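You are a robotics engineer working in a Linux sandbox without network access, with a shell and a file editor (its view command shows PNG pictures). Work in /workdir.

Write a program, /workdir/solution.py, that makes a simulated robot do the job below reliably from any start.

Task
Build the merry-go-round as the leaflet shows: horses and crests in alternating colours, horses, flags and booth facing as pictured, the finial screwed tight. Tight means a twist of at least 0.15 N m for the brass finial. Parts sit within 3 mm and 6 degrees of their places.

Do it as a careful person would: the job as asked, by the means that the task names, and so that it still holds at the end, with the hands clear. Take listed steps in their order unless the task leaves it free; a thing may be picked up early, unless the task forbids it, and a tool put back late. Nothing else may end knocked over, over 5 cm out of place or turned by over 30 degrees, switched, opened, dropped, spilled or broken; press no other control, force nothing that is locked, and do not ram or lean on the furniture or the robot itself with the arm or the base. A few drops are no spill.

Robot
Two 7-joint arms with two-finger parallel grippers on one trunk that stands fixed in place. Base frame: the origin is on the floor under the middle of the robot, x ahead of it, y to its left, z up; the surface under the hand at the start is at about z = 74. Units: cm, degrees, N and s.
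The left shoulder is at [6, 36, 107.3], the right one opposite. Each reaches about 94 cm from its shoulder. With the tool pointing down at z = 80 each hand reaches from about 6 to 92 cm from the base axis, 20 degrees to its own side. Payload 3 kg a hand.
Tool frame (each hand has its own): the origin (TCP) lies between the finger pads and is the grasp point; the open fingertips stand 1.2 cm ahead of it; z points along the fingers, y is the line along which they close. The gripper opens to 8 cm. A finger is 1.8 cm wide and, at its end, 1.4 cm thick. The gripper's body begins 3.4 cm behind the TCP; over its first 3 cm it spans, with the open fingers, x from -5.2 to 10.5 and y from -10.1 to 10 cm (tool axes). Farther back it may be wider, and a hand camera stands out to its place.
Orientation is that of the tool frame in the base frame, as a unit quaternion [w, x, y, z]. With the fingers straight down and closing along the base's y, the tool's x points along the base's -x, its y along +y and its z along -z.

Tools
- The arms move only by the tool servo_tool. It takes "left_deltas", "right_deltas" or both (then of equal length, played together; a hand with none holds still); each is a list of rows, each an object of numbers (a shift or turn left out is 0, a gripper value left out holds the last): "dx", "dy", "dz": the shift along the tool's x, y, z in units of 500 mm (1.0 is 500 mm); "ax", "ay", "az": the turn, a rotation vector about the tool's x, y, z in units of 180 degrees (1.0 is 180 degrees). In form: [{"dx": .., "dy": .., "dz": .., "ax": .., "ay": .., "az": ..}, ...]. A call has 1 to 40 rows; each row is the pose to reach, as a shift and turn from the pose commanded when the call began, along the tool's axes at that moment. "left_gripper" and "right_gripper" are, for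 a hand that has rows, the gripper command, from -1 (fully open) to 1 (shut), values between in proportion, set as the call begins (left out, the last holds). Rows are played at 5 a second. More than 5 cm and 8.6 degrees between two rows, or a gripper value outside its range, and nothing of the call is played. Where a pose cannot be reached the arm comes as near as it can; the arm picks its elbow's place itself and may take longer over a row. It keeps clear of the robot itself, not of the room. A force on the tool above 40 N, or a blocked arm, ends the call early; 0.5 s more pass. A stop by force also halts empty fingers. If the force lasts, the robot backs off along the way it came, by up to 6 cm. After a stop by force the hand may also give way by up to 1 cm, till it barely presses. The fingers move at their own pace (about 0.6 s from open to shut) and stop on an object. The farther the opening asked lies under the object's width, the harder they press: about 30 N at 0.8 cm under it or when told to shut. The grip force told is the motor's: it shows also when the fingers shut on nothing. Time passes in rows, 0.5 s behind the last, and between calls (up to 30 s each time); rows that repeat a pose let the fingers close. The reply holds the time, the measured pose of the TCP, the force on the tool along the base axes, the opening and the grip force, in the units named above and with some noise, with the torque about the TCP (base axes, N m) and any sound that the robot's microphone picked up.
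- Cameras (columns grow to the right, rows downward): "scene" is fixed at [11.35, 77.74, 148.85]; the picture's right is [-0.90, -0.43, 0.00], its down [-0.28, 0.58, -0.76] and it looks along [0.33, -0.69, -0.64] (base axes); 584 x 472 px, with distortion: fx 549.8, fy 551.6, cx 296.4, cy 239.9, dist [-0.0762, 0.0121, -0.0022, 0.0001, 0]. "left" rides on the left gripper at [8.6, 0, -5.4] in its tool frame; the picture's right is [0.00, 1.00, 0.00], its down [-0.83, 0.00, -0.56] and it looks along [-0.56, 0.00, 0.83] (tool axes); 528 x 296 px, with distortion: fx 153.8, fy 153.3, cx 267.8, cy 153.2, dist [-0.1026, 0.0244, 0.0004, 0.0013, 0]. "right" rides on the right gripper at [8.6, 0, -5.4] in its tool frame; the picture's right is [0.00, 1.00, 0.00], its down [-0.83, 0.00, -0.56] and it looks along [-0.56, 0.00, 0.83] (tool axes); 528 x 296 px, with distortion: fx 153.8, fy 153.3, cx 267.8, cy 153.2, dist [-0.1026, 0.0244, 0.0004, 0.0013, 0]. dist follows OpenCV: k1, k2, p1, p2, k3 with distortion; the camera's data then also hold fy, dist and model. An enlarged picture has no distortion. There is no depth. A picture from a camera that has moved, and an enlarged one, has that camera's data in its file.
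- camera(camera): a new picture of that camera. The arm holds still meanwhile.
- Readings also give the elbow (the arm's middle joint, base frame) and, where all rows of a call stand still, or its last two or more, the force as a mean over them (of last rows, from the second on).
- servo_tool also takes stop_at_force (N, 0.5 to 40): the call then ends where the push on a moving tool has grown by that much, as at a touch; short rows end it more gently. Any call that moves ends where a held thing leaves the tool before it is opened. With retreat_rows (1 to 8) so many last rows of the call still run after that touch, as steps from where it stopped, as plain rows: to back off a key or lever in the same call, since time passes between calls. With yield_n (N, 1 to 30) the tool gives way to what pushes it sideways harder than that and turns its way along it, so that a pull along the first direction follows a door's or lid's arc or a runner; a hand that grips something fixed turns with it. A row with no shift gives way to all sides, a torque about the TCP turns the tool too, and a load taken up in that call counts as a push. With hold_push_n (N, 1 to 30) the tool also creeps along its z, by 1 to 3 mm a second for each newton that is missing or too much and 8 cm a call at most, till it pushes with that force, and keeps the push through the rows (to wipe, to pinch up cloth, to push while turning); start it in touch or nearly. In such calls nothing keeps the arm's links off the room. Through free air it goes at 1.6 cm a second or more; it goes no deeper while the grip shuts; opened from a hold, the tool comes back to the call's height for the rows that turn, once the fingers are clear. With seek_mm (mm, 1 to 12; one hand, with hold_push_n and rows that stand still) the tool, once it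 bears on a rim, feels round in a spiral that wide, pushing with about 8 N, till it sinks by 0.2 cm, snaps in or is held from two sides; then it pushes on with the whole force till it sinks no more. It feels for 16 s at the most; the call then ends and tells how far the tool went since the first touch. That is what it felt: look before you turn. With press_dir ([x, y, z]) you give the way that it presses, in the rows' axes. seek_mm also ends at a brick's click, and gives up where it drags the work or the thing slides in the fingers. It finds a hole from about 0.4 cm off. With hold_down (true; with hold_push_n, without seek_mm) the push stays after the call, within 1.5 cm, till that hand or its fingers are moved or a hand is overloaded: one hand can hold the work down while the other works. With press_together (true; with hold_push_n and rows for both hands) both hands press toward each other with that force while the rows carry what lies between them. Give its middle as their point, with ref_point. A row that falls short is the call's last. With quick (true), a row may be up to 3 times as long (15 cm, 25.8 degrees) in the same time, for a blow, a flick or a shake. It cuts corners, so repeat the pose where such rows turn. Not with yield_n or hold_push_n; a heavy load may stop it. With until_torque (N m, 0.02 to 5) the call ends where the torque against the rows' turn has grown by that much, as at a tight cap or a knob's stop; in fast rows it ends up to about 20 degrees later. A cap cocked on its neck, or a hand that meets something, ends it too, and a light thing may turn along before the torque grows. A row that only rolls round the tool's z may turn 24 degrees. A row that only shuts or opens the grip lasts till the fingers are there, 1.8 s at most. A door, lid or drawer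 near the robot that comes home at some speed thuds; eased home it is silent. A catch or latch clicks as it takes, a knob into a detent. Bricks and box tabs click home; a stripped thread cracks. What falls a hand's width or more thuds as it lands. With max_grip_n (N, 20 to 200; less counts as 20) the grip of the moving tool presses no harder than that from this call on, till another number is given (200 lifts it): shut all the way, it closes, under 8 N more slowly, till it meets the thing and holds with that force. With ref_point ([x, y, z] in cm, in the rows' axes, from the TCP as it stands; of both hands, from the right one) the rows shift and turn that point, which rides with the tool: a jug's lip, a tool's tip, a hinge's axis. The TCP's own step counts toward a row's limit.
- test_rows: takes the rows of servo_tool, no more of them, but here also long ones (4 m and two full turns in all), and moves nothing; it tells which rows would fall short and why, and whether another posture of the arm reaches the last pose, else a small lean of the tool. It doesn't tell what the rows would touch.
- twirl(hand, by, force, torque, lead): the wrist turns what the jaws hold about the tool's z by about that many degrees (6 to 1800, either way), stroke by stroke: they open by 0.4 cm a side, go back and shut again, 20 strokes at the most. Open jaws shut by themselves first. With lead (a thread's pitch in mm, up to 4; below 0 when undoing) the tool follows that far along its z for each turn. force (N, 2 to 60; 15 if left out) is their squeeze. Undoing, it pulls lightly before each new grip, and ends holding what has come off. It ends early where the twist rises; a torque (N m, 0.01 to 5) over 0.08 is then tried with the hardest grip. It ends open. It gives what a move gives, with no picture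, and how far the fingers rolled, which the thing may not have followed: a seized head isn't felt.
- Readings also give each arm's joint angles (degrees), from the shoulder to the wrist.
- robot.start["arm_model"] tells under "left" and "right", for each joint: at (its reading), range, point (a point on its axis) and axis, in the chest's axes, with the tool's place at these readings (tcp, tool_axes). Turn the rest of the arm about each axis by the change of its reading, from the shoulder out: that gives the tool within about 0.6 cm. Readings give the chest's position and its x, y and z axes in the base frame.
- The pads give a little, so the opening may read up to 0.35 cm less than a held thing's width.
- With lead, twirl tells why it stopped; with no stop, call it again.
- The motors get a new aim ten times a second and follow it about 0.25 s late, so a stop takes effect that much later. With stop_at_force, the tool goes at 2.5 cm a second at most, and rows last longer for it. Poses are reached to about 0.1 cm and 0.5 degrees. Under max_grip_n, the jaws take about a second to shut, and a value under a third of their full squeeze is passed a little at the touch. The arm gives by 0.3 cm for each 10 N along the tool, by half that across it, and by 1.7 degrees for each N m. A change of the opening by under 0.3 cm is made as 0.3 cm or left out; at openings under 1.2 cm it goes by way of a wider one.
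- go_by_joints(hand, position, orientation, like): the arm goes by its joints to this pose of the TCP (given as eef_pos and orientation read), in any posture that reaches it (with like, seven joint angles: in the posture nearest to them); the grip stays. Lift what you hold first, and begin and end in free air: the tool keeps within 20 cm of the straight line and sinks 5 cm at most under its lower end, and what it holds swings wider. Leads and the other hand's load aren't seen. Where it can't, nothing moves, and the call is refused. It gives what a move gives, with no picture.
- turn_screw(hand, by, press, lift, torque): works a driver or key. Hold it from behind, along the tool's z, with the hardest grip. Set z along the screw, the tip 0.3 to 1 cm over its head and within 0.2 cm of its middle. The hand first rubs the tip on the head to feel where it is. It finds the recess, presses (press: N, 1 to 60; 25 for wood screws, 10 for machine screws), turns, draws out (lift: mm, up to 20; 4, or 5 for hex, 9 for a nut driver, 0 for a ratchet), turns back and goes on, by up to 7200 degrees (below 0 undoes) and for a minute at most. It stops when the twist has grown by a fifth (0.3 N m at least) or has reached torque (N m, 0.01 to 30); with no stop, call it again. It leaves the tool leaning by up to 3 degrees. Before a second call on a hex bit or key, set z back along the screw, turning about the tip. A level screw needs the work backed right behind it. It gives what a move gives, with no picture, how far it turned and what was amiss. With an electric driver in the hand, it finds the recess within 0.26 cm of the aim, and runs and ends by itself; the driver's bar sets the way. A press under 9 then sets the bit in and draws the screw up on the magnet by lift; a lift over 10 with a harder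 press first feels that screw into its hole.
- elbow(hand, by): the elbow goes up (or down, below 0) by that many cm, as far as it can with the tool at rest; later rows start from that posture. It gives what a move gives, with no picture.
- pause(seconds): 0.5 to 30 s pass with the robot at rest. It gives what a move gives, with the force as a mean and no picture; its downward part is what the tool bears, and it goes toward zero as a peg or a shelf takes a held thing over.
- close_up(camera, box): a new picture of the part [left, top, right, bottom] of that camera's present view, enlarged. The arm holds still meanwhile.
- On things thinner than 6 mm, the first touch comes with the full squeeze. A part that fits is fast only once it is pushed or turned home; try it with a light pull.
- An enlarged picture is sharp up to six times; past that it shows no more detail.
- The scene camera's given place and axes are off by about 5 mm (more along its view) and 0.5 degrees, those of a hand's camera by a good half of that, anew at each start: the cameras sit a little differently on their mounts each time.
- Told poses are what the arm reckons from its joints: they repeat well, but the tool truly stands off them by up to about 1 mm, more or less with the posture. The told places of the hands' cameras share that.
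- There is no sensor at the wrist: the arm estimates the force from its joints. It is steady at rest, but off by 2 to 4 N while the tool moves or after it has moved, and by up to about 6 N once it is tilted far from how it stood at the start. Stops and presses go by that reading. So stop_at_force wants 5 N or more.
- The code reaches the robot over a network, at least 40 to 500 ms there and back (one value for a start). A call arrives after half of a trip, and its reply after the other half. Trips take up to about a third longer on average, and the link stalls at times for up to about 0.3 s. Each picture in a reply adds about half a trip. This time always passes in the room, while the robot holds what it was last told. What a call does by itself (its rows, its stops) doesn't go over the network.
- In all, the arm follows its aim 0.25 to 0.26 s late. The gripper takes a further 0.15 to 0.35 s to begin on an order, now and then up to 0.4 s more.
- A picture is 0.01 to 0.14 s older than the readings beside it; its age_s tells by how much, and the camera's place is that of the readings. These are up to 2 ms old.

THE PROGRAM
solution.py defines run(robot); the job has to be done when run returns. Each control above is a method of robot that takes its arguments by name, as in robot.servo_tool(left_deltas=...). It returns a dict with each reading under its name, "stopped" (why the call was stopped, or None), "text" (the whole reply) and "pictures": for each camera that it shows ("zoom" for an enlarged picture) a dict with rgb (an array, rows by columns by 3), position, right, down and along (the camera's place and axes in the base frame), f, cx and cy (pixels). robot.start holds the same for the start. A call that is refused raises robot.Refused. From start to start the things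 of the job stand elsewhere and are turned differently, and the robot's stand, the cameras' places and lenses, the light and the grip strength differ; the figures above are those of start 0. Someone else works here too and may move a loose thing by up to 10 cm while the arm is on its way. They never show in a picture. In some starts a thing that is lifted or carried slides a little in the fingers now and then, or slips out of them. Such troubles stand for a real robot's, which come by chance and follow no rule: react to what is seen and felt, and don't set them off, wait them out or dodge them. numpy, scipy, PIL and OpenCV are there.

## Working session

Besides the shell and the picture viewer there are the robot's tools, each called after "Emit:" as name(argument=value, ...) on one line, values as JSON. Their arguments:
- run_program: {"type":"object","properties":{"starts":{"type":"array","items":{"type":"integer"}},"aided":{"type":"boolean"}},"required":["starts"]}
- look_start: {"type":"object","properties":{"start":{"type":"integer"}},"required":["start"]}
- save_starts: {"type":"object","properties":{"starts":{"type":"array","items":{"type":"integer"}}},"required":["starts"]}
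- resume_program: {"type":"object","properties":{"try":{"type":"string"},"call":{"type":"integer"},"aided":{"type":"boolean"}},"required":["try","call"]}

Start 0 reads:
clock: 0.0
left_eef_pos: [60.18, 2.14, 103.79]
left_orientation: [-0.001, -0.001, 1.0, 0.0]
left_force: [0.0, 0.0, 0.0]
left_torque: [0.0, 0.0, 0.0]
left_finger_gap: 8.0
left_grip_force: 0.1
left_joint angles: [27.1, 17.3, 5.4, 100.4, -1.8, 62.4, 33.2]
left_elbow: [20.99, 27.39, 135.01]
right_eef_pos: [44.57, -34.25, 99.99]
right_orientation: [0.0, -0.001, 1.0, 0.0]
right_force: [0.0, 0.0, 0.0]
right_torque: [0.0, 0.0, 0.0]
right_finger_gap: 8.0
right_grip_force: 0.2
right_joint angles: [0.1, -22.7, 2.5, 153.7, 1.3, 49.1, 1.6]
right_elbow: [1.4, -35.6, 139.6]
chest position: [0.01, -0.01, 107.31]
chest axes: [[1.0, 0.0004, 0.0], [-0.0004, 1.0, 0.0], [0.0, 0.0, 1.0]]
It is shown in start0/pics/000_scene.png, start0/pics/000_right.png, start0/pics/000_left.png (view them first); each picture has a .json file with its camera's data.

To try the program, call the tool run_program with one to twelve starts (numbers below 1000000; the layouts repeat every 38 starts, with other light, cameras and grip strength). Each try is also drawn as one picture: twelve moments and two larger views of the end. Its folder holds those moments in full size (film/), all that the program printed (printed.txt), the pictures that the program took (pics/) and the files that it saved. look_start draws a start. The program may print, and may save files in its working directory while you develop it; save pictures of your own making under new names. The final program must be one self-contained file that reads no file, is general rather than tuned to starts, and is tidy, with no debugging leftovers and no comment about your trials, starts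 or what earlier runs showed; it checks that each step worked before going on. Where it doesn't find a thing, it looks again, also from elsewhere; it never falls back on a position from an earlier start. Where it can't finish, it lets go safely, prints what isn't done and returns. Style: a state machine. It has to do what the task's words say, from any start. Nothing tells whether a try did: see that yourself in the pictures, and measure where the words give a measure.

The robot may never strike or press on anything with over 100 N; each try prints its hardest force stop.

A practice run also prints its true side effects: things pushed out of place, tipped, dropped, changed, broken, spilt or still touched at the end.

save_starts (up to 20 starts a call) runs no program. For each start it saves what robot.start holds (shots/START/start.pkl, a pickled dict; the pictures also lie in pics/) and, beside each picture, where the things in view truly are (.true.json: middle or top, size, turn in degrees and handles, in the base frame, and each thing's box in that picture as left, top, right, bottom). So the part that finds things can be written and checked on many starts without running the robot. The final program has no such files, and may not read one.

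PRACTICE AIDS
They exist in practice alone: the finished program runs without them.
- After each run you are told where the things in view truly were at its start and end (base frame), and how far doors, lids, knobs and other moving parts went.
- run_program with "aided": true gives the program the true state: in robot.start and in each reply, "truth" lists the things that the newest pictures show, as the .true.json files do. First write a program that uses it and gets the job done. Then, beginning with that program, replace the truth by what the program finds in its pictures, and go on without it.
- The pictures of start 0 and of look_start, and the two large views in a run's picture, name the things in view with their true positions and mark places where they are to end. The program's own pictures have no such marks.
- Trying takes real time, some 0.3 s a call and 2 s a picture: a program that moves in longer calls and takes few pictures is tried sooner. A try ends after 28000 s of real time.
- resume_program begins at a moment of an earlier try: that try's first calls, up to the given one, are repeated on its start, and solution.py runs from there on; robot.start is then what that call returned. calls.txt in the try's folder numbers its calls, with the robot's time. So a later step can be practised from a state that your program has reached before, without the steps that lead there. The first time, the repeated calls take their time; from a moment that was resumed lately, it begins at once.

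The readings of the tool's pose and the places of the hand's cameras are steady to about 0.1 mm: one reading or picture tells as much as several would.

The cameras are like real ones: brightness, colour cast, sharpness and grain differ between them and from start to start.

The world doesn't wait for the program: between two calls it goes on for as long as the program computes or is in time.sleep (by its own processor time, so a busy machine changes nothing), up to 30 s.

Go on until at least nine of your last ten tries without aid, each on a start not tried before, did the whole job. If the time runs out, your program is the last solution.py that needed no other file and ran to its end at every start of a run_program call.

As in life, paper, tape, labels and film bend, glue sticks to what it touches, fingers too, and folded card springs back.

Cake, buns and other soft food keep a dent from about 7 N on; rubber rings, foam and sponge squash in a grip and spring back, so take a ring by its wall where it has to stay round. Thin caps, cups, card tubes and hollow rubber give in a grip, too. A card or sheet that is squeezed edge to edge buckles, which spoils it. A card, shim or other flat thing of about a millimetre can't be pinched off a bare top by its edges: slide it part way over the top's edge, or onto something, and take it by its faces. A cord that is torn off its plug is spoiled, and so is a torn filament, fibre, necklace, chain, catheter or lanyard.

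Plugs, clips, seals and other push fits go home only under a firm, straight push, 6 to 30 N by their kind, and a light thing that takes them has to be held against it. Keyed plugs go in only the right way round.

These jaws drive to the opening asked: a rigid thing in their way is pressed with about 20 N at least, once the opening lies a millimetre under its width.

```bash
cd /workdir; ls -laR . | head -50; cat start0/pics/*.json; nproc; free -g; python3 -c "import numpy, scipy, cv2, PIL; print(numpy.__version__, scipy.__version__, cv2.__version__, PIL.__version__)"; python3 --version
```

```text
.:
total 16
drwxr-xr-x  4 agent agent 4096 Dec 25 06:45 .
drwxr-xr-x 22 root  root  4096 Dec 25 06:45 ..
drwxr-xr-x  2 agent agent 4096 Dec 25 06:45 pics
drwxr-xr-x  3 agent agent 4096 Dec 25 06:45 start0

./pics:
total 8
drwxr-xr-x 2 agent agent 4096 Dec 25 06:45 .
drwxr-xr-x 4 agent agent 4096 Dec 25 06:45 ..

./start0:
total 12
drwxr-xr-x 3 agent agent 4096 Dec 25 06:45 .
drwxr-xr-x 4 agent agent 4096 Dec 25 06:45 ..
drwxr-xr-x 2 agent agent 4096 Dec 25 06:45 pics

./start0/pics:
total 912
drwxr-xr-x 2 agent agent   4096 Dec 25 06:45 .
drwxr-xr-x 3 agent agent   4096 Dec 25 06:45 ..
-rw-r--r-- 1 agent agent    269 Jan  1  1970 000_left.json
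-rw-r--r-- 1 agent agent 246571 Jan  1  1970 000_left.png
-rw-r--r-- 1 agent agent    273 Jan  1  1970 000_right.json
-rw-r--r-- 1 agent agent 269660 Jan  1  1970 000_right.png
-rw-r--r-- 1 agent agent    275 Jan  1  1970 000_scene.json
-rw-r--r-- 1 agent agent 392137 Jan  1  1970 000_scene.png
{"position": [51.55, 2.23, 109.35], "right": [0.0005, 1.0, -0.0011], "down": [0.827, 0.0002, 0.5622], "along": [0.5622, -0.0011, -0.827], "f": 153.8, "cx": 267.8, "cy": 153.2, "fy": 153.3, "dist": [-0.1026, 0.0244, 0.0004, 0.0013, 0], "model": "radial", "age_s": 0.047}{"position": [35.95, -34.31, 105.46], "right": [0.0003, 1.0, -0.0013], "down": [0.8267, 0.0004, 0.5626], "along": [0.5626, -0.0012, -0.8267], "f": 153.8, "cx": 267.8, "cy": 153.2, "fy": 153.3, "dist": [-0.1026, 0.0244, 0.0004, 0.0013, 0], "model": "radial", "age_s": 0.035}{"position": [11.35, 77.74, 148.85], "right": [-0.9022, -0.4313, 0.0], "down": [-0.278, 0.5817, -0.7644], "along": [0.3297, -0.6897, -0.6447], "f": 549.8, "cx": 296.4, "cy": 239.9, "fy": 551.6, "dist": [-0.0762, 0.0121, -0.0022, 0.0001, 0], "model": "radial", "age_s": 0.098}2
               total        used        free      shared  buff/cache   available
Mem:               3           0           3           0           0           3
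Swap:              0           0           0
2.3.5 1.16.1 4.12.0 12.3.0
Python 3.13.15
```

View /workdir/start0/pics/000_scene.png

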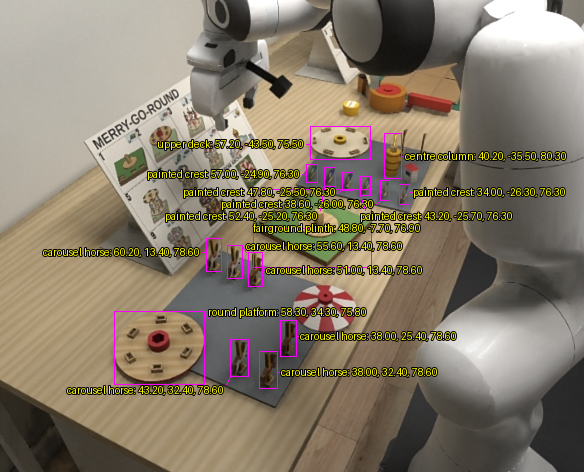

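View /workdir/start0/pics/000_left.png

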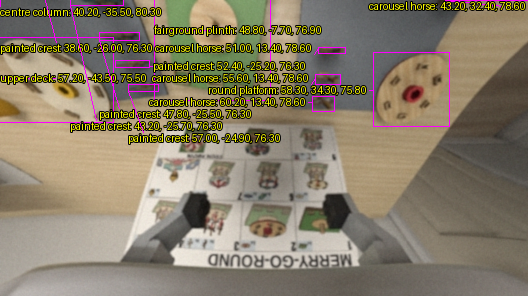

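View /workdir/start0/pics/000_right.png

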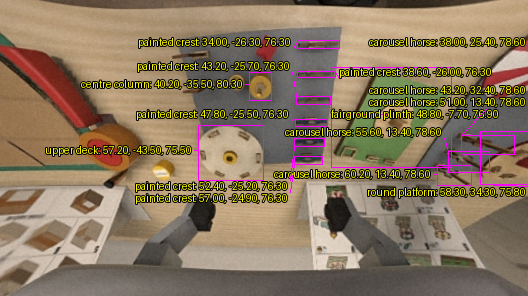

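Emit:
save_starts(starts=[0,1,2,3,4,5,6,7,8,9,10,11,12,13,14,15,16,17,18,19])

```text
shots/0: start.pkl, pics/000_scene.true.json, pics/000_right.true.json, pics/000_left.true.json
shots/1: start.pkl, pics/000_scene.true.json, pics/000_right.true.json, pics/000_left.true.json
shots/2: start.pkl, pics/000_scene.true.json, pics/000_right.true.json, pics/000_left.true.json
shots/3: start.pkl, pics/000_scene.true.json, pics/000_right.true.json, pics/000_left.true.json
shots/4: start.pkl, pics/000_scene.true.json, pics/000_right.true.json, pics/000_left.true.json
shots/5: start.pkl, pics/000_scene.true.json, pics/000_right.true.json, pics/000_left.true.json
shots/6: start.pkl, pics/000_scene.true.json, pics/000_right.true.json, pics/000_left.true.json
shots/7: start.pkl, pics/000_scene.true.json, pics/000_right.true.json, pics/000_left.true.json
shots/8: start.pkl, pics/000_scene.true.json, pics/000_right.true.json, pics/000_left.true.json
shots/9: start.pkl, pics/000_scene.true.json, pics/000_right.true.json, pics/000_left.true.json
shots/10: start.pkl, pics/000_scene.true.json, pics/000_right.true.json, pics/000_left.true.json
shots/11: start.pkl, pics/000_scene.true.json, pics/000_right.true.json, pics/000_left.true.json
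shots/12: start.pkl, pics/000_scene.true.json, pics/000_right.true.json, pics/000_left.true.json
shots/13: start.pkl, pics/000_scene.true.json, pics/000_right.true.json, pics/000_left.true.json
shots/14: start.pkl, pics/000_scene.true.json, pics/000_right.true.json, pics/000_left.true.json
shots/15: start.pkl, pics/000_scene.true.json, pics/000_right.true.json, pics/000_left.true.json
shots/16: start.pkl, pics/000_scene.true.json, pics/000_right.true.json, pics/000_left.true.json
shots/17: start.pkl, pics/000_scene.true.json, pics/000_right.true.json, pics/000_left.true.json
shots/18: start.pkl, pics/000_scene.true.json, pics/000_right.true.json, pics/000_left.true.json
shots/19: start.pkl, pics/000_scene.true.json, pics/000_right.true.json, pics/000_left.true.json
```

```bash
cd /workdir; ls -R shots/0; cat shots/0/pics/000_scene.true.json; echo; python3 -c "
import pickle
s=pickle.load(open('shots/0/start.pkl','rb'))
for k,v in s.items():
    if k=='pictures':
        for c,p in v.items(): print(c,{a:(b if a!='rgb' else b.shape) for a,b in p.items()})
    else: print(k,':',v)
"
```

```text
shots/0:
pics
start.pkl

shots/0/pics:
000_left.json
000_left.png
000_left.true.json
000_right.json
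000_right.png
000_right.true.json
000_scene.json
000_scene.png
000_scene.true.json
{"time_s": 0.0, "things": [{"name": "fairground plinth", "centre": [48.8, -7.7, 76.9], "size": [17.0, 19.6, 5.8], "yaw": 79.0, "tilt": 0, "foot_top_z": [74.0, 79.8], "box": [253, 189, 371, 267]}, {"name": "round platform", "centre": [58.3, 34.3, 75.8], "size": [15.0, 15.2, 2.2], "yaw": 33.0, "tilt": 0, "foot_top_z": [74.7, 76.9], "box": [114, 311, 204, 384]}, {"name": "carousel horse", "centre": [43.2, 32.4, 78.6], "size": [4.8, 0.6, 7.8], "yaw": -90.0, "tilt": 0, "foot_top_z": [74.7, 82.5], "box": [230, 339, 248, 376]}, {"name": "carousel horse", "centre": [38.0, 25.4, 78.6], "size": [4.8, 0.6, 7.8], "yaw": -90.0, "tilt": 0, "foot_top_z": [74.7, 82.5], "box": [280, 320, 296, 356]}, {"name": "carousel horse", "centre": [60.2, 13.4, 78.6], "size": [4.8, 0.6, 7.8], "yaw": -90.0, "tilt": 0, "foot_top_z": [74.7, 82.5], "box": [206, 238, 221, 271]}, {"name": "carousel horse", "centre": [38.0, 32.4, 78.6], "size": [4.8, 0.6, 7.8], "yaw": -90.0, "tilt": 0, "foot_top_z": [74.7, 82.5], "box": [259, 351, 277, 388]}, {"name": "carousel horse", "centre": [55.6, 13.4, 78.6], "size": [4.8, 0.6, 7.8], "yaw": -90.0, "tilt": 0, "foot_top_z": [74.7, 82.5], "box": [227, 245, 242, 278]}, {"name": "carousel horse", "centre": [51.0, 13.4, 78.6], "size": [4.8, 0.6, 7.8], "yaw": -90.0, "tilt": 0, "foot_top_z": [74.7, 82.5], "box": [248, 252, 262, 286]}, {"name": "centre column", "centre": [40.2, -35.5, 80.3], "size": [3.4, 3.4, 11.1], "yaw": 8.0, "tilt": 0, "foot_top_z": [74.7, 85.8], "box": [384, 133, 401, 178]}, {"name": "upper deck", "centre": [57.2, -43.5, 75.5], "size": [15.8, 16.0, 1.6], "yaw": 117.0, "tilt": 0, "foot_top_z": [74.7, 76.3], "box": [310, 126, 370, 159]}, {"name": "painted crest", "centre": [34.0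, -26.3, 76.3], "size": [6.4, 0.4, 3.2], "yaw": -87.0, "tilt": 0, "foot_top_z": [74.7, 77.9], "box": [399, 184, 409, 204]}, {"name": "painted crest", "centre": [38.6, -26.0, 76.3], "size": [6.4, 0.4, 3.2], "yaw": -87.0, "tilt": 0, "foot_top_z": [74.7, 77.9], "box": [380, 180, 389, 200]}, {"name": "painted crest", "centre": [47.8, -25.5, 76.3], "size": [6.4, 0.4, 3.2], "yaw": -87.0, "tilt": 0, "foot_top_z": [74.7, 77.9], "box": [342, 172, 353, 190]}, {"name": "painted crest", "centre": [43.2, -25.7, 76.3], "size": [6.4, 0.4, 3.2], "yaw": -87.0, "tilt": 0, "foot_top_z": [74.7, 77.9], "box": [360, 176, 370, 195]}, {"name": "painted crest", "centre": [52.4, -25.2, 76.3], "size": [6.4, 0.4, 3.2], "yaw": -87.0, "tilt": 0, "foot_top_z": [74.7, 77.9], "box": [324, 167, 335, 186]}, {"name": "painted crest", "centre": [57.0, -24.9, 76.3], "size": [6.4, 0.4, 3.2], "yaw": -87.0, "tilt": 0, "foot_top_z": [74.7, 77.9], "box": [306, 164, 317, 182]}]}
stopped : None
text : clock: 0.0
left_eef_pos: [60.18, 2.14, 103.79]
left_orientation: [-0.001, -0.001, 1.0, 0.0]
left_force: [0.0, 0.0, 0.0]
left_torque: [0.0, 0.0, 0.0]
left_finger_gap: 8.0
left_grip_force: 0.1
left_joint angles: [27.1, 17.3, 5.4, 100.4, -1.8, 62.4, 33.2]
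left_elbow: [20.99, 27.39, 135.01]
right_eef_pos: [44.57, -34.25, 99.99]
right_orientation: [0.0, -0.001, 1.0, 0.0]
right_force: [0.0, 0.0, 0.0]
right_torque: [0.0, 0.0, 0.0]
right_finger_gap: 8.0
right_grip_force: 0.2
right_joint angles: [0.1, -22.7, 2.5, 153.7, 1.3, 49.1, 1.6]
right_elbow: [1.4, -35.6, 139.6]
chest position: [0.01, -0.01, 107.31]
chest axes: [[1.0, 0.0004, 0.0], [-0.0004, 1.0, 0.0], [0.0, 0.0, 1.0]]
clock : 0.0
left_eef_pos : [60.18, 2.14, 103.79]
left_orientation : [-0.001, -0.001, 1.0, 0.0]
left_force : [0.0, 0.0, 0.0]
left_torque : [0.0, 0.0, 0.0]
left_finger_gap : 8.0
left_grip_force : 0.1
left_joint angles : [27.1, 17.3, 5.4, 100.4, -1.8, 62.4, 33.2]
left_elbow : [20.99, 27.39, 135.01]
right_eef_pos : [44.57, -34.25, 99.99]
right_orientation : [0.0, -0.001, 1.0, 0.0]
right_force : [0.0, 0.0, 0.0]
right_torque : [0.0, 0.0, 0.0]
right_finger_gap : 8.0
right_grip_force : 0.2
right_joint angles : [0.1, -22.7, 2.5, 153.7, 1.3, 49.1, 1.6]
right_elbow : [1.4, -35.6, 139.6]
chest position : [0.01, -0.01, 107.31]
chest axes : [[1.0, 0.0004, 0.0], [-0.0004, 1.0, 0.0], [0.0, 0.0, 1.0]]
scene {'position': array([ 11.35,  77.74, 148.85]), 'right': array([-0.9022, -0.4313,  0.    ]), 'down': array([-0.278 ,  0.5817, -0.7644]), 'along': array([ 0.3297, -0.6897, -0.6447]), 'f': 549.8, 'cx': 296.4, 'cy': 239.9, 'fy': 551.6, 'dist': array([-0.0762,  0.0121, -0.0022,  0.0001,  0.    ]), 'model': 'radial', 'age_s': 0.098, 'rgb': (472, 584, 3)}
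right {'position': array([ 35.95, -34.31, 105.46]), 'right': array([ 3.0e-04,  1.0e+00, -1.3e-03]), 'down': array([8.267e-01, 4.000e-04, 5.626e-01]), 'along': array([ 0.5626, -0.0012, -0.8267]), 'f': 153.8, 'cx': 267.8, 'cy': 153.2, 'fy': 153.3, 'dist': array([-0.1026,  0.0244,  0.0004,  0.0013,  0.    ]), 'model': 'radial', 'age_s': 0.035, 'rgb': (296, 528, 3)}
left {'position': array([ 51.55,   2.23, 109.35]), 'right': array([ 5.0e-04,  1.0e+00, -1.1e-03]), 'down': array([8.270e-01, 2.000e-04, 5.622e-01]), 'along': array([ 0.5622, -0.0011, -0.827 ]), 'f': 153.8, 'cx': 267.8, 'cy': 153.2, 'fy': 153.3, 'dist': array([-0.1026,  0.0244,  0.0004,  0.0013,  0.    ]), 'model': 'radial', 'age_s': 0.047, 'rgb': (296, 528, 3)}
arm_model : {'left': {'at': [27.14, 17.34, 5.43, 100.38, -1.79, 62.42, 33.2], 'range': [[-164.0, 164.0], [-99.0, 99.0], [-164.0, 164.0], [6.0, 174.0], [-164.0, 164.0], [-33.0, 179.0], [-209.0, 119.0]], 'point': [[6.0, 36.0, 0.0], [6.0, 36.0, 0.0], [14.38, 31.7, 30.16], [21.0, 27.43, 27.72], [52.82, 6.95, 17.21], [52.82, 6.95, 17.21], [60.18, 2.13, 6.5]], 'axis': [[0.0, 0.0, -1.0], [0.4561, 0.8899, 0.0], [-0.2653, 0.136, -0.9545], [0.5345, 0.8447, -0.0282], [-0.7416, 0.4847, 0.4638], [0.5469, 0.8372, -0.0006], [0.0011, 0.0, 1.0]], 'slides': [False, False, False, False, False, False, False], 'tcp': [60.17, 2.13, -3.5], 'tool_axes': [[-1.0, -0.0008, 0.0011], [-0.0008, 1.0, 0.0], [-0.0011, 0.0, -1.0]]}, 'right': {'at': [0.12, -22.74, 2.54, 153.67, 1.26, 49.09, 1.58], 'range': [[-164.0, 164.0], [-99.0, 99.0], [-164.0, 164.0], [6.0, 174.0], [-164.0, 164.0], [-33.0, 179.0], [-209.0, 119.0]], 'point': [[6.0, -36.0, 0.0], [6.0, -36.0, 0.0], [-6.21, -36.03, 29.14], [1.39, -35.64, 32.33], [35.78, -34.49, 13.39], [35.78, -34.49, 13.39], [44.57, -34.24, 2.69]], 'axis':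 [[0.0, 0.0, 1.0], [-0.0021, 1.0, 0.0], [-0.3865, -0.0008, 0.9223], [-0.043, 0.9989, -0.0171], [0.755, 0.0213, -0.6553], [-0.0285, 0.9996, -0.0005], [-0.0006, -0.0005, -1.0]], 'slides': [False, False, False, False, False, False, False], 'tcp': [44.56, -34.25, -7.31], 'tool_axes': [[-1.0, -0.001, 0.0006], [-0.001, 1.0, -0.0005], [-0.0006, -0.0005, -1.0]]}}
```

```bash
cd /workdir; python3 -c "
from PIL import Image
ims=[Image.open(f'shots/{i}/pics/000_scene.png') for i in range(12)]
for k in range(2):
    W=Image.new('RGB',(584*3,472*2))
    for i,im in enumerate(ims[k*6:k*6+6]): W.paste(im,((i%3)*584,(i//3)*472))
    W.save(f'pics/m{k}.png')
"; python3 - <<'E'
import json,pickle
for i in range(20):
    s=pickle.load(open(f'shots/{i}/start.pkl','rb'))
    print(i,s['left_eef_pos'],s['right_eef_pos'],s['chest position'],s['pictures']['scene']['position'],s['pictures']['left']['f'], s['pictures']['left']['rgb'].shape)
    T={}
    for c in ['scene','left','right']:
        for t in json.load(open(f'shots/{i}/pics/000_{c}.true.json'))['things']:
            T[(t['name'],tuple(t['centre']))]=t
    for k,t in sorted(T.items()): print('    ',t['name'],t['centre'],t['size'],t['yaw'],t['tilt'],t['foot_top_z'], [x for x in t if x not in ('name','centre','size','yaw','tilt','foot_top_z','box')])
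    if i>3: break
E
```

```text
0 [60.18, 2.14, 103.79] [44.57, -34.25, 99.99] [0.01, -0.01, 107.31] [ 11.35  77.74 148.85] 153.8 (296, 528, 3)
     carousel horse [38.0, 25.4, 78.6] [4.8, 0.6, 7.8] -90.0 0 [74.7, 82.5] []
     carousel horse [38.0, 32.4, 78.6] [4.8, 0.6, 7.8] -90.0 0 [74.7, 82.5] []
     carousel horse [43.2, 32.4, 78.6] [4.8, 0.6, 7.8] -90.0 0 [74.7, 82.5] []
     carousel horse [51.0, 13.4, 78.6] [4.8, 0.6, 7.8] -90.0 0 [74.7, 82.5] []
     carousel horse [55.6, 13.4, 78.6] [4.8, 0.6, 7.8] -90.0 0 [74.7, 82.5] []
     carousel horse [60.2, 13.4, 78.6] [4.8, 0.6, 7.8] -90.0 0 [74.7, 82.5] []
     centre column [40.2, -35.5, 80.3] [3.4, 3.4, 11.1] 8.0 0 [74.7, 85.8] []
     fairground plinth [48.8, -7.7, 76.9] [17.0, 19.6, 5.8] 79.0 0 [74.0, 79.8] []
     painted crest [34.0, -26.3, 76.3] [6.4, 0.4, 3.2] -87.0 0 [74.7, 77.9] []
     painted crest [38.6, -26.0, 76.3] [6.4, 0.4, 3.2] -87.0 0 [74.7, 77.9] []
     painted crest [43.2, -25.7, 76.3] [6.4, 0.4, 3.2] -87.0 0 [74.7, 77.9] []
     painted crest [47.8, -25.5, 76.3] [6.4, 0.4, 3.2] -87.0 0 [74.7, 77.9] []
     painted crest [52.4, -25.2, 76.3] [6.4, 0.4, 3.2] -87.0 0 [74.7, 77.9] []
     painted crest [57.0, -24.9, 76.3] [6.4, 0.4, 3.2] -87.0 0 [74.7, 77.9] []
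     round platform [58.3, 34.3, 75.8] [15.0, 15.2, 2.2] 33.0 0 [74.7, 76.9] []
     upper deck [57.2, -43.5, 75.5] [15.8, 16.0, 1.6] 117.0 0 [74.7, 76.3] []
1 [66.3, 18.55, 101.39] [58.12, -32.97, 107.72] [-0.01, 0.01, 107.31] [ 40.34  95.91 110.85] 153.8 (296, 528, 3)
     carousel horse [53.0, 30.4, 78.6] [4.8, 0.6, 7.8] -90.0 0 [74.7, 82.5] []
     carousel horse [53.0, 37.4, 78.6] [4.8, 0.6, 7.8] -90.0 0 [74.7, 82.5] []
     carousel horse [58.2, 37.4, 78.6] [4.8, 0.6, 7.8] -90.0 0 [74.7, 82.5] []
     carousel horse [66.0, 18.5, 78.6] [4.8, 0.6, 7.8] -90.0 0 [74.7, 82.5] []
     carousel horse [70.6, 18.5, 78.6] [4.8, 0.6, 7.8] -90.0 0 [74.7, 82.5] []
     carousel horse [75.2, 18.5, 78.6] [4.8, 0.6, 7.8] -90.0 0 [74.7, 82.5] []
     centre column [54.9, -28.7, 80.3] [3.4, 3.4, 11.1] -87.0 0 [74.7, 85.8] []
     fairground plinth [63.9, -2.1, 76.9] [17.0, 19.6, 5.8] -93.0 0 [74.0, 79.8] []
     painted crest [52.5, -20.2, 76.3] [6.4, 0.4, 3.2] -87.0 0 [74.7, 77.9] []
     painted crest [57.1, -20.0, 76.3] [6.4, 0.4, 3.2] -87.0 0 [74.7, 77.9] []
     painted crest [61.7, -19.7, 76.3] [6.4, 0.4, 3.2] -87.0 0 [74.7, 77.9] []
     painted crest [66.3, -19.5, 76.3] [6.4, 0.4, 3.2] -87.0 0 [74.7, 77.9] []
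     painted crest [70.9, -19.2, 76.3] [6.4, 0.4, 3.2] -87.0 0 [74.7, 77.9] []
     painted crest [75.4, -19.0, 76.3] [6.4, 0.4, 3.2] -87.0 0 [74.7, 77.9] []
     round platform [72.3, 34.4, 75.8] [15.0, 15.2, 2.2] 74.0 0 [74.7, 76.9] []
     upper deck [73.0, -36.9, 75.5] [15.8, 16.0, 1.6] 151.0 0 [74.7, 76.3] []
2 [53.14, 18.58, 103.18] [58.88, -21.65, 103.38] [-0.02, -0.01, 107.3] [ 15.81 117.54 162.92] 153.8 (296, 528, 3)
     carousel horse [63.0, 40.4, 78.6] [4.8, 0.6, 7.8] -90.0 0 [74.7, 82.5] []
     carousel horse [63.0, 47.4, 78.6] [4.8, 0.6, 7.8] -90.0 0 [74.7, 82.5] []
     carousel horse [68.2, 47.5, 78.6] [4.8, 0.6, 7.8] -90.0 0 [74.7, 82.5] []
     carousel horse [76.0, 28.5, 78.6] [4.8, 0.6, 7.8] -90.0 0 [74.7, 82.5] []
     carousel horse [80.6, 28.5, 78.6] [4.8, 0.6, 7.8] -90.0 0 [74.7, 82.5] []
     carousel horse [85.2, 28.5, 78.6] [4.8, 0.6, 7.8] -90.0 0 [74.7, 82.5] []
     centre column [60.7, -22.8, 80.3] [3.4, 3.4, 11.1] 46.0 0 [74.7, 85.8] []
     fairground plinth [70.9, 4.0, 76.9] [17.0, 19.6, 5.8] -117.0 0 [74.0, 79.8] []
     painted crest [61.1, -15.0, 76.3] [6.4, 0.4, 3.2] -91.0 0 [74.7, 77.9] []
     painted crest [65.7, -15.1, 76.3] [6.4, 0.4, 3.2] -91.0 0 [74.7, 77.9] []
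     painted crest [70.3, -15.2, 76.3] [6.4, 0.4, 3.2] -91.0 0 [74.7, 77.9] []
     painted crest [74.9, -15.3, 76.3] [6.4, 0.4, 3.2] -91.0 0 [74.7, 77.9] []
     painted crest [79.5, -15.3, 76.3] [6.4, 0.4, 3.2] -91.0 0 [74.7, 77.9] []
     painted crest [84.1, -15.4, 76.3] [6.4, 0.4, 3.2] -91.0 0 [74.7, 77.9] []
     round platform [84.6, 50.6, 75.8] [15.0, 15.2, 2.2] 133.0 0 [74.7, 77.0] []
     upper deck [77.7, -30.3, 75.5] [15.8, 16.0, 1.6] -91.0 0 [74.7, 76.3] []
3 [56.6, 20.53, 104.53] [59.25, -26.91, 102.98] [0.01, 0.02, 107.31] [  6.93  -2.49 189.45] 153.8 (296, 528, 3)
     carousel horse [43.6, 35.9, 78.6] [4.8, 0.6, 7.8] -91.0 0 [74.7, 82.5] []
     carousel horse [43.7, 42.9, 78.6] [4.8, 0.6, 7.8] -91.0 0 [74.7, 82.5] []
     carousel horse [48.9, 42.8, 78.6] [4.8, 0.6, 7.8] -91.0 0 [74.7, 82.5] []
     carousel horse [56.4, 23.6, 78.6] [4.8, 0.6, 7.8] -91.0 0 [74.7, 82.5] []
     carousel horse [61.0, 23.5, 78.6] [4.8, 0.6, 7.8] -91.0 0 [74.7, 82.5] []
     carousel horse [65.6, 23.5, 78.6] [4.8, 0.6, 7.8] -91.0 0 [74.7, 82.5] []
     centre column [42.0, -23.8, 80.3] [3.4, 3.4, 11.1] -121.0 0 [74.7, 85.8] []
     fairground plinth [55.0, 1.7, 76.9] [17.0, 19.6, 5.8] -90.0 0 [74.0, 79.8] []
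     painted crest [40.7, -16.3, 76.3] [6.4, 0.4, 3.2] -87.0 0 [74.7, 77.9] []
     painted crest [45.3, -16.1, 76.3] [6.4, 0.4, 3.2] -87.0 0 [74.7, 77.9] []
     painted crest [49.9, -15.8, 76.3] [6.4, 0.4, 3.2] -87.0 0 [74.7, 77.9] []
     painted crest [54.5, -15.6, 76.3] [6.4, 0.4, 3.2] -87.0 0 [74.7, 77.9] []
     painted crest [59.1, -15.3, 76.3] [6.4, 0.4, 3.2] -87.0 0 [74.7, 77.9] []
     painted crest [63.7, -15.1, 76.3] [6.4, 0.4, 3.2] -87.0 0 [74.7, 77.9] []
     round platform [65.2, 46.7, 75.8] [15.0, 15.2, 2.2] -141.0 5 [73.7, 77.9] []
     upper deck [64.7, -33.1, 75.5] [15.8, 16.0, 1.6] 36.0 0 [74.7, 76.3] []
4 [51.54, 12.81, 101.39] [48.55, -43.62, 103.85] [-0.01, 0.0, 107.3] [  9.27 -89.57 118.17] 153.8 (296, 528, 3)
     carousel horse [53.0, 25.4, 78.6] [4.8, 0.6, 7.8] -90.0 0 [74.7, 82.5] []
     carousel horse [53.0, 32.4, 78.6] [4.8, 0.6, 7.8] -90.0 0 [74.7, 82.5] []
     carousel horse [58.2, 32.4, 78.6] [4.8, 0.6, 7.8] -90.0 0 [74.7, 82.5] []
     carousel horse [66.0, 13.5, 78.6] [4.8, 0.6, 7.8] -90.0 0 [74.7, 82.5] []
     carousel horse [70.6, 13.5, 78.6] [4.8, 0.6, 7.8] -90.0 0 [74.7, 82.5] []
     carousel horse [75.2, 13.5, 78.6] [4.8, 0.6, 7.8] -90.0 0 [74.7, 82.5] []
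     centre column [49.4, -39.8, 80.3] [3.4, 3.4, 11.1] -69.0 0 [74.7, 85.8] []
     fairground plinth [65.0, -9.4, 76.9] [17.0, 19.6, 5.8] -97.0 0 [74.0, 79.8] []
     painted crest [51.1, -31.3, 76.3] [6.4, 0.4, 3.2] -90.0 0 [74.7, 77.9] []
     painted crest [55.7, -31.3, 76.3] [6.4, 0.4, 3.2] -90.0 0 [74.7, 77.9] []
     painted crest [60.3, -31.3, 76.3] [6.4, 0.4, 3.2] -90.0 0 [74.7, 77.9] []
     painted crest [64.9, -31.3, 76.3] [6.4, 0.4, 3.2] -90.0 0 [74.7, 77.9] []
     painted crest [69.5, -31.3, 76.3] [6.4, 0.4, 3.2] -90.0 0 [74.7, 77.9] []
     painted crest [74.1, -31.3, 76.3] [6.4, 0.4, 3.2] -90.0 0 [74.7, 77.9] []
     round platform [73.5, 29.9, 75.8] [15.0, 15.2, 2.2] -52.0 0 [74.7, 76.9] []
     upper deck [68.0, -46.3, 75.5] [15.8, 16.0, 1.6] -90.0 0 [74.7, 76.3] []
```

View /workdir/pics/m0.png

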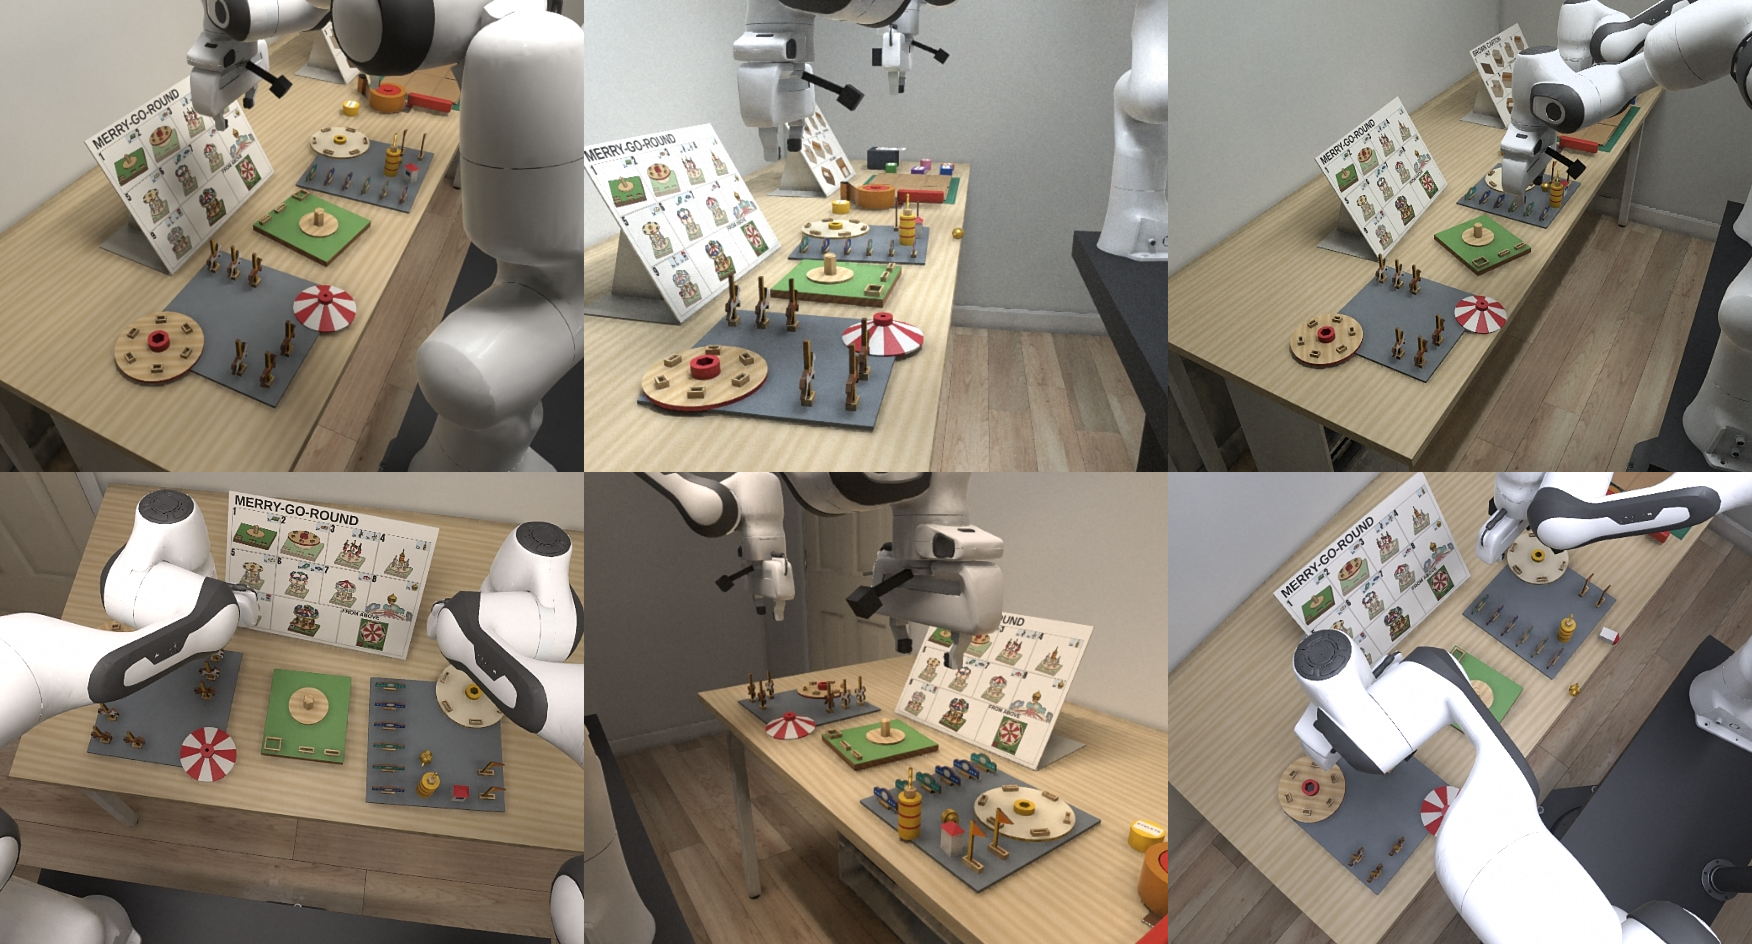

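View /workdir/pics/m1.png

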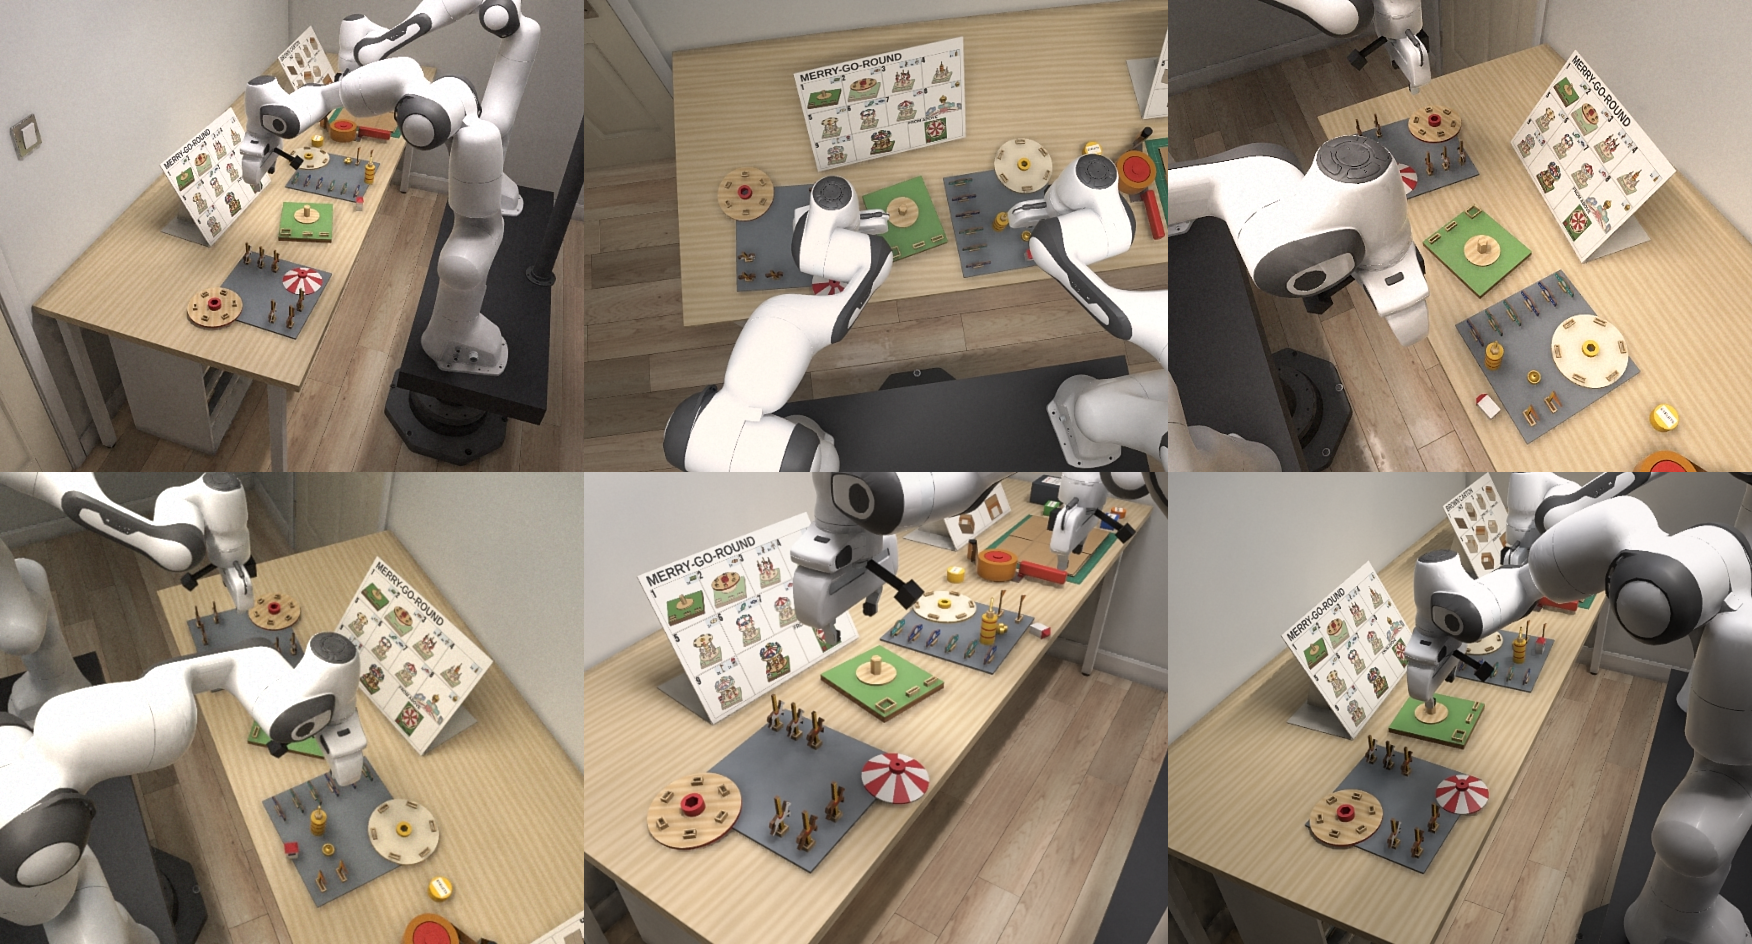

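Emit:
save_starts(starts=[20,21,22,23,24,25,26,27,28,29,30,31,32,33,34,35,36,37])

```text
shots/20: start.pkl, pics/000_scene.true.json, pics/000_right.true.json, pics/000_left.true.json
shots/21: start.pkl, pics/000_scene.true.json, pics/000_right.true.json, pics/000_left.true.json
shots/22: start.pkl, pics/000_scene.true.json, pics/000_right.true.json, pics/000_left.true.json
shots/23: start.pkl, pics/000_scene.true.json, pics/000_right.true.json, pics/000_left.true.json
shots/24: start.pkl, pics/000_scene.true.json, pics/000_right.true.json, pics/000_left.true.json
shots/25: start.pkl, pics/000_scene.true.json, pics/000_right.true.json, pics/000_left.true.json
shots/26: start.pkl, pics/000_scene.true.json, pics/000_right.true.json, pics/000_left.true.json
shots/27: start.pkl, pics/000_scene.true.json, pics/000_right.true.json, pics/000_left.true.json
shots/28: start.pkl, pics/000_scene.true.json, pics/000_right.true.json, pics/000_left.true.json
shots/29: start.pkl, pics/000_scene.true.json, pics/000_right.true.json, pics/000_left.true.json
shots/30: start.pkl, pics/000_scene.true.json, pics/000_right.true.json, pics/000_left.true.json
shots/31: start.pkl, pics/000_scene.true.json, pics/000_right.true.json, pics/000_left.true.json
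shots/32: start.pkl, pics/000_scene.true.json, pics/000_right.true.json, pics/000_left.true.json
shots/33: start.pkl, pics/000_scene.true.json, pics/000_right.true.json, pics/000_left.true.json
shots/34: start.pkl, pics/000_scene.true.json, pics/000_right.true.json, pics/000_left.true.json
shots/35: start.pkl, pics/000_scene.true.json, pics/000_right.true.json, pics/000_left.true.json
shots/36: start.pkl, pics/000_scene.true.json, pics/000_right.true.json, pics/000_left.true.json
shots/37: start.pkl, pics/000_scene.true.json, pics/000_right.true.json, pics/000_left.true.json
```

```bash
cd /workdir; cat > solution.py <<'E'
import numpy as np
from PIL import Image
def run(robot):
    print(robot.start.keys())
    print(robot.start.get('truth'))
    # leaflet on scene cam
    for i,b in enumerate([[205,30,295,105],[285,30,385,105],[210,90,305,175],[295,85,390,165]]):
        r=robot.close_up(camera='scene',box=b)
        p=r['pictures']['zoom']
        print({k:(v if k!='rgb' else v.shape) for k,v in p.items()})
        print(r['text'])
E
```

```text
(no output)
```

Emit:
run_program(starts=[7], aided=true)

```text
start 7: the program ran to its end; ended at 2 s after 4 calls; force stops 0; side effects: none; picture: runs/003_start7/film.png
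truly, at the start (base frame, cm): fairground plinth middle [59.2, 1.6, 76.9], turned -77.0 degrees; round platform middle [71.9, 43.0, 75.8], turned 87.0 degrees; carousel horse middle [53.7, 43.4, 78.6], turned -93.0 degrees; carousel horse middle [48.1, 36.7, 78.6], turned -93.0 degrees; carousel horse middle [69.5, 23.4, 78.6], turned -93.0 degrees; carousel horse middle [48.5, 43.7, 78.6], turned -93.0 degrees; carousel horse middle [65.0, 23.7, 78.6], turned -93.0 degrees; carousel horse middle [60.4, 24.0, 78.6], turned -93.0 degrees; centre column middle [54.2, -22.9, 80.3], turned 179.0 degrees; upper deck middle [70.1, -32.8, 75.5], turned 147.0 degrees; painted crest middle [44.2, -15.6, 76.3], turned -88.0 degrees; painted crest middle [48.8, -15.4, 76.3], turned -88.0 degrees; painted crest middle [58.0, -15.1, 76.3], turned -88.0 degrees; painted crest middle [53.4, -15.2, 76.3], turned -88.0 degrees; painted crest middle [62.6, -14.9, 76.3], turned -88.0 degrees; painted crest middle [67.2, -14.7, 76.3], turned -88.0 degrees
truly, at the end (base frame, cm): fairground plinth middle [59.2, 1.6, 76.9], turned -77.0 degrees; round platform middle [71.9, 43.0, 75.8], turned 87.0 degrees; carousel horse middle [53.7, 43.4, 78.6], turned -93.0 degrees; carousel horse middle [48.1, 36.7, 78.6], turned -93.0 degrees; carousel horse middle [69.5, 23.4, 78.6], turned -93.0 degrees; carousel horse middle [48.5, 43.7, 78.6], turned -93.0 degrees; carousel horse middle [65.0, 23.7, 78.6], turned -93.0 degrees; carousel horse middle [60.4, 24.0, 78.6], turned -93.0 degrees; centre column middle [54.2, -22.9, 80.3], turned 179.0 degrees; upper deck middle [70.1, -32.8, 75.5], turned 147.0 degrees; painted crest middle [44.2, -15.6, 76.3], turned -88.0 degrees; painted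 crest middle [48.8, -15.4, 76.3], turned -88.0 degrees; painted crest middle [58.0, -15.1, 76.3], turned -88.0 degrees; painted crest middle [53.4, -15.2, 76.3], turned -88.0 degrees; painted crest middle [62.6, -14.9, 76.3], turned -88.0 degrees; painted crest middle [67.2, -14.7, 76.3], turned -88.0 degrees
.6, 7.8], 'yaw': -93.0, 'tilt': 0, 'foot_top_z': [74.7, 82.5]}, {'name': 'carousel horse', 'centre': [60.4, 24.0, 78.6], 'size': [4.8, 0.6, 7.8], 'yaw': -93.0, 'tilt': 0, 'foot_top_z': [74.7, 82.5]}, {'name': 'centre column', 'centre': [54.2, -22.9, 80.3], 'size': [3.4, 3.4, 11.1], 'yaw': 179.0, 'tilt': 0, 'foot_top_z': [74.7, 85.8]}, {'name': 'upper deck', 'centre': [70.1, -32.8, 75.5], 'size': [15.8, 16.0, 1.6], 'yaw': 147.0, 'tilt': 0, 'foot_top_z': [74.7, 76.4]}, {'name': 'painted crest', 'centre': [44.2, -15.6, 76.3], 'size': [6.4, 0.4, 3.2], 'yaw': -88.0, 'tilt': 0, 'foot_top_z': [74.7, 77.9]}, {'name': 'painted crest', 'centre': [48.8, -15.4, 76.3], 'size': [6.4, 0.4, 3.2], 'yaw': -88.0, 'tilt': 0, 'foot_top_z': [74.7, 77.9]}, {'name': 'painted crest', 'centre': [58.0, -15.1, 76.3], 'size': [6.4, 0.4, 3.2], 'yaw': -88.0, 'tilt': 0, 'foot_top_z': [74.7, 77.9]}, {'name': 'painted crest', 'centre': [53.4, -15.2, 76.3], 'size': [6.4, 0.4, 3.2], 'yaw': -88.0, 'tilt': 0, 'foot_top_z': [74.7, 77.9]}, {'name': 'painted crest', 'centre': [62.6, -14.9, 76.3], 'size': [6.4, 0.4, 3.2], 'yaw': -88.0, 'tilt': 0, 'foot_top_z': [74.7, 77.9]}, {'name': 'painted crest', 'centre': [67.2, -14.7, 76.3], 'size': [6.4, 0.4, 3.2], 'yaw': -88.0, 'tilt': 0, 'foot_top_z': [74.7, 77.9]}]
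{'position': array([ 14.54,  13.58, 226.14]), 'right': array([-0.1355, -0.9908,  0.    ]), 'down': array([-0.9574,  0.1309, -0.2572]), 'along': array([ 0.2549, -0.0348, -0.9663]), 'f': 3683.0, 'cx': 583.5, 'cy': 1313.3, 'age_s': 0.052, 'rgb': (475, 584, 3)}
6.22 times; it has an f, cx and cy of its own
{'position': array([ 14.54,  13.58, 226.14]), 'right': array([-0.1355, -0.9908,  0.    ]), 'down': array([-0.9574,  0.1309, -0.2572]), 'along': array([ 0.2549, -0.0348, -0.9663]), 'f': 3426.2, 'cx': 66.4, 'cy': 1237.9, 'age_s': 0.032, 'rgb': (475, 584, 3)}
5.79 times; it has an f, cx and cy of its own
{'position': array([ 14.54,  13.58, 226.14]), 'right': array([-0.1355, -0.9908,  0.    ]), 'down': array([-0.9574,  0.1309, -0.2572]), 'along': array([ 0.2549, -0.0348, -0.9663]), 'f': 3290.0, 'cx': 509.4, 'cy': 834.3, 'age_s': 0.039, 'rgb': (475, 584, 3)}
5.56 times; it has an f, cx and cy of its own
{'position': array([ 14.54,  13.58, 226.14]), 'right': array([-0.1355, -0.9908,  0.    ]), 'down': array([-0.9574,  0.1309, -0.2572]), 'along': array([ 0.2549, -0.0348, -0.9663]), 'f': 3493.7, 'cx': 18.4, 'cy': 915.9, 'age_s': 0.029, 'rgb': (475, 584, 3)}
5.90 times; it has an f, cx and cy of its own
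```

```bash
cd /workdir; ls -R runs/003_start7; cat runs/003_start7/calls.txt; python3 -c "
from PIL import Image
import glob
fs=sorted(glob.glob('runs/003_start7/pics/*zoom*.png'))
ims=[Image.open(f) for f in fs]
W=Image.new('RGB',(584*2,475*2))
for i,im in enumerate(ims): W.paste(im,((i%2)*584,(i//2)*475))
W=W.resize((584*3,475*3),Image.LANCZOS)
W.save('pics/leaf.png')
"
```

```text
runs/003_start7:
calls.txt
film
film.png
pics
printed.txt
solution.py

runs/003_start7/film:
00_0s.png
01_0s.png
02_0s.png
03_0s.png
04_0s.png
05_0s.png
06_2s.png
07_2s.png
08_2s.png
09_2s.png
10_2s.png
11_2s.png

runs/003_start7/pics:
000_left.json
000_left.png
000_right.json
000_right.png
000_scene.json
000_scene.png
001_zoom.json
001_zoom.png
002_zoom.json
002_zoom.png
003_zoom.json
003_zoom.png
004_zoom.json
004_zoom.png
1 0.2 s close_up
2 0.7 s close_up
3 1.2 s close_up
4 1.7 s close_up
```

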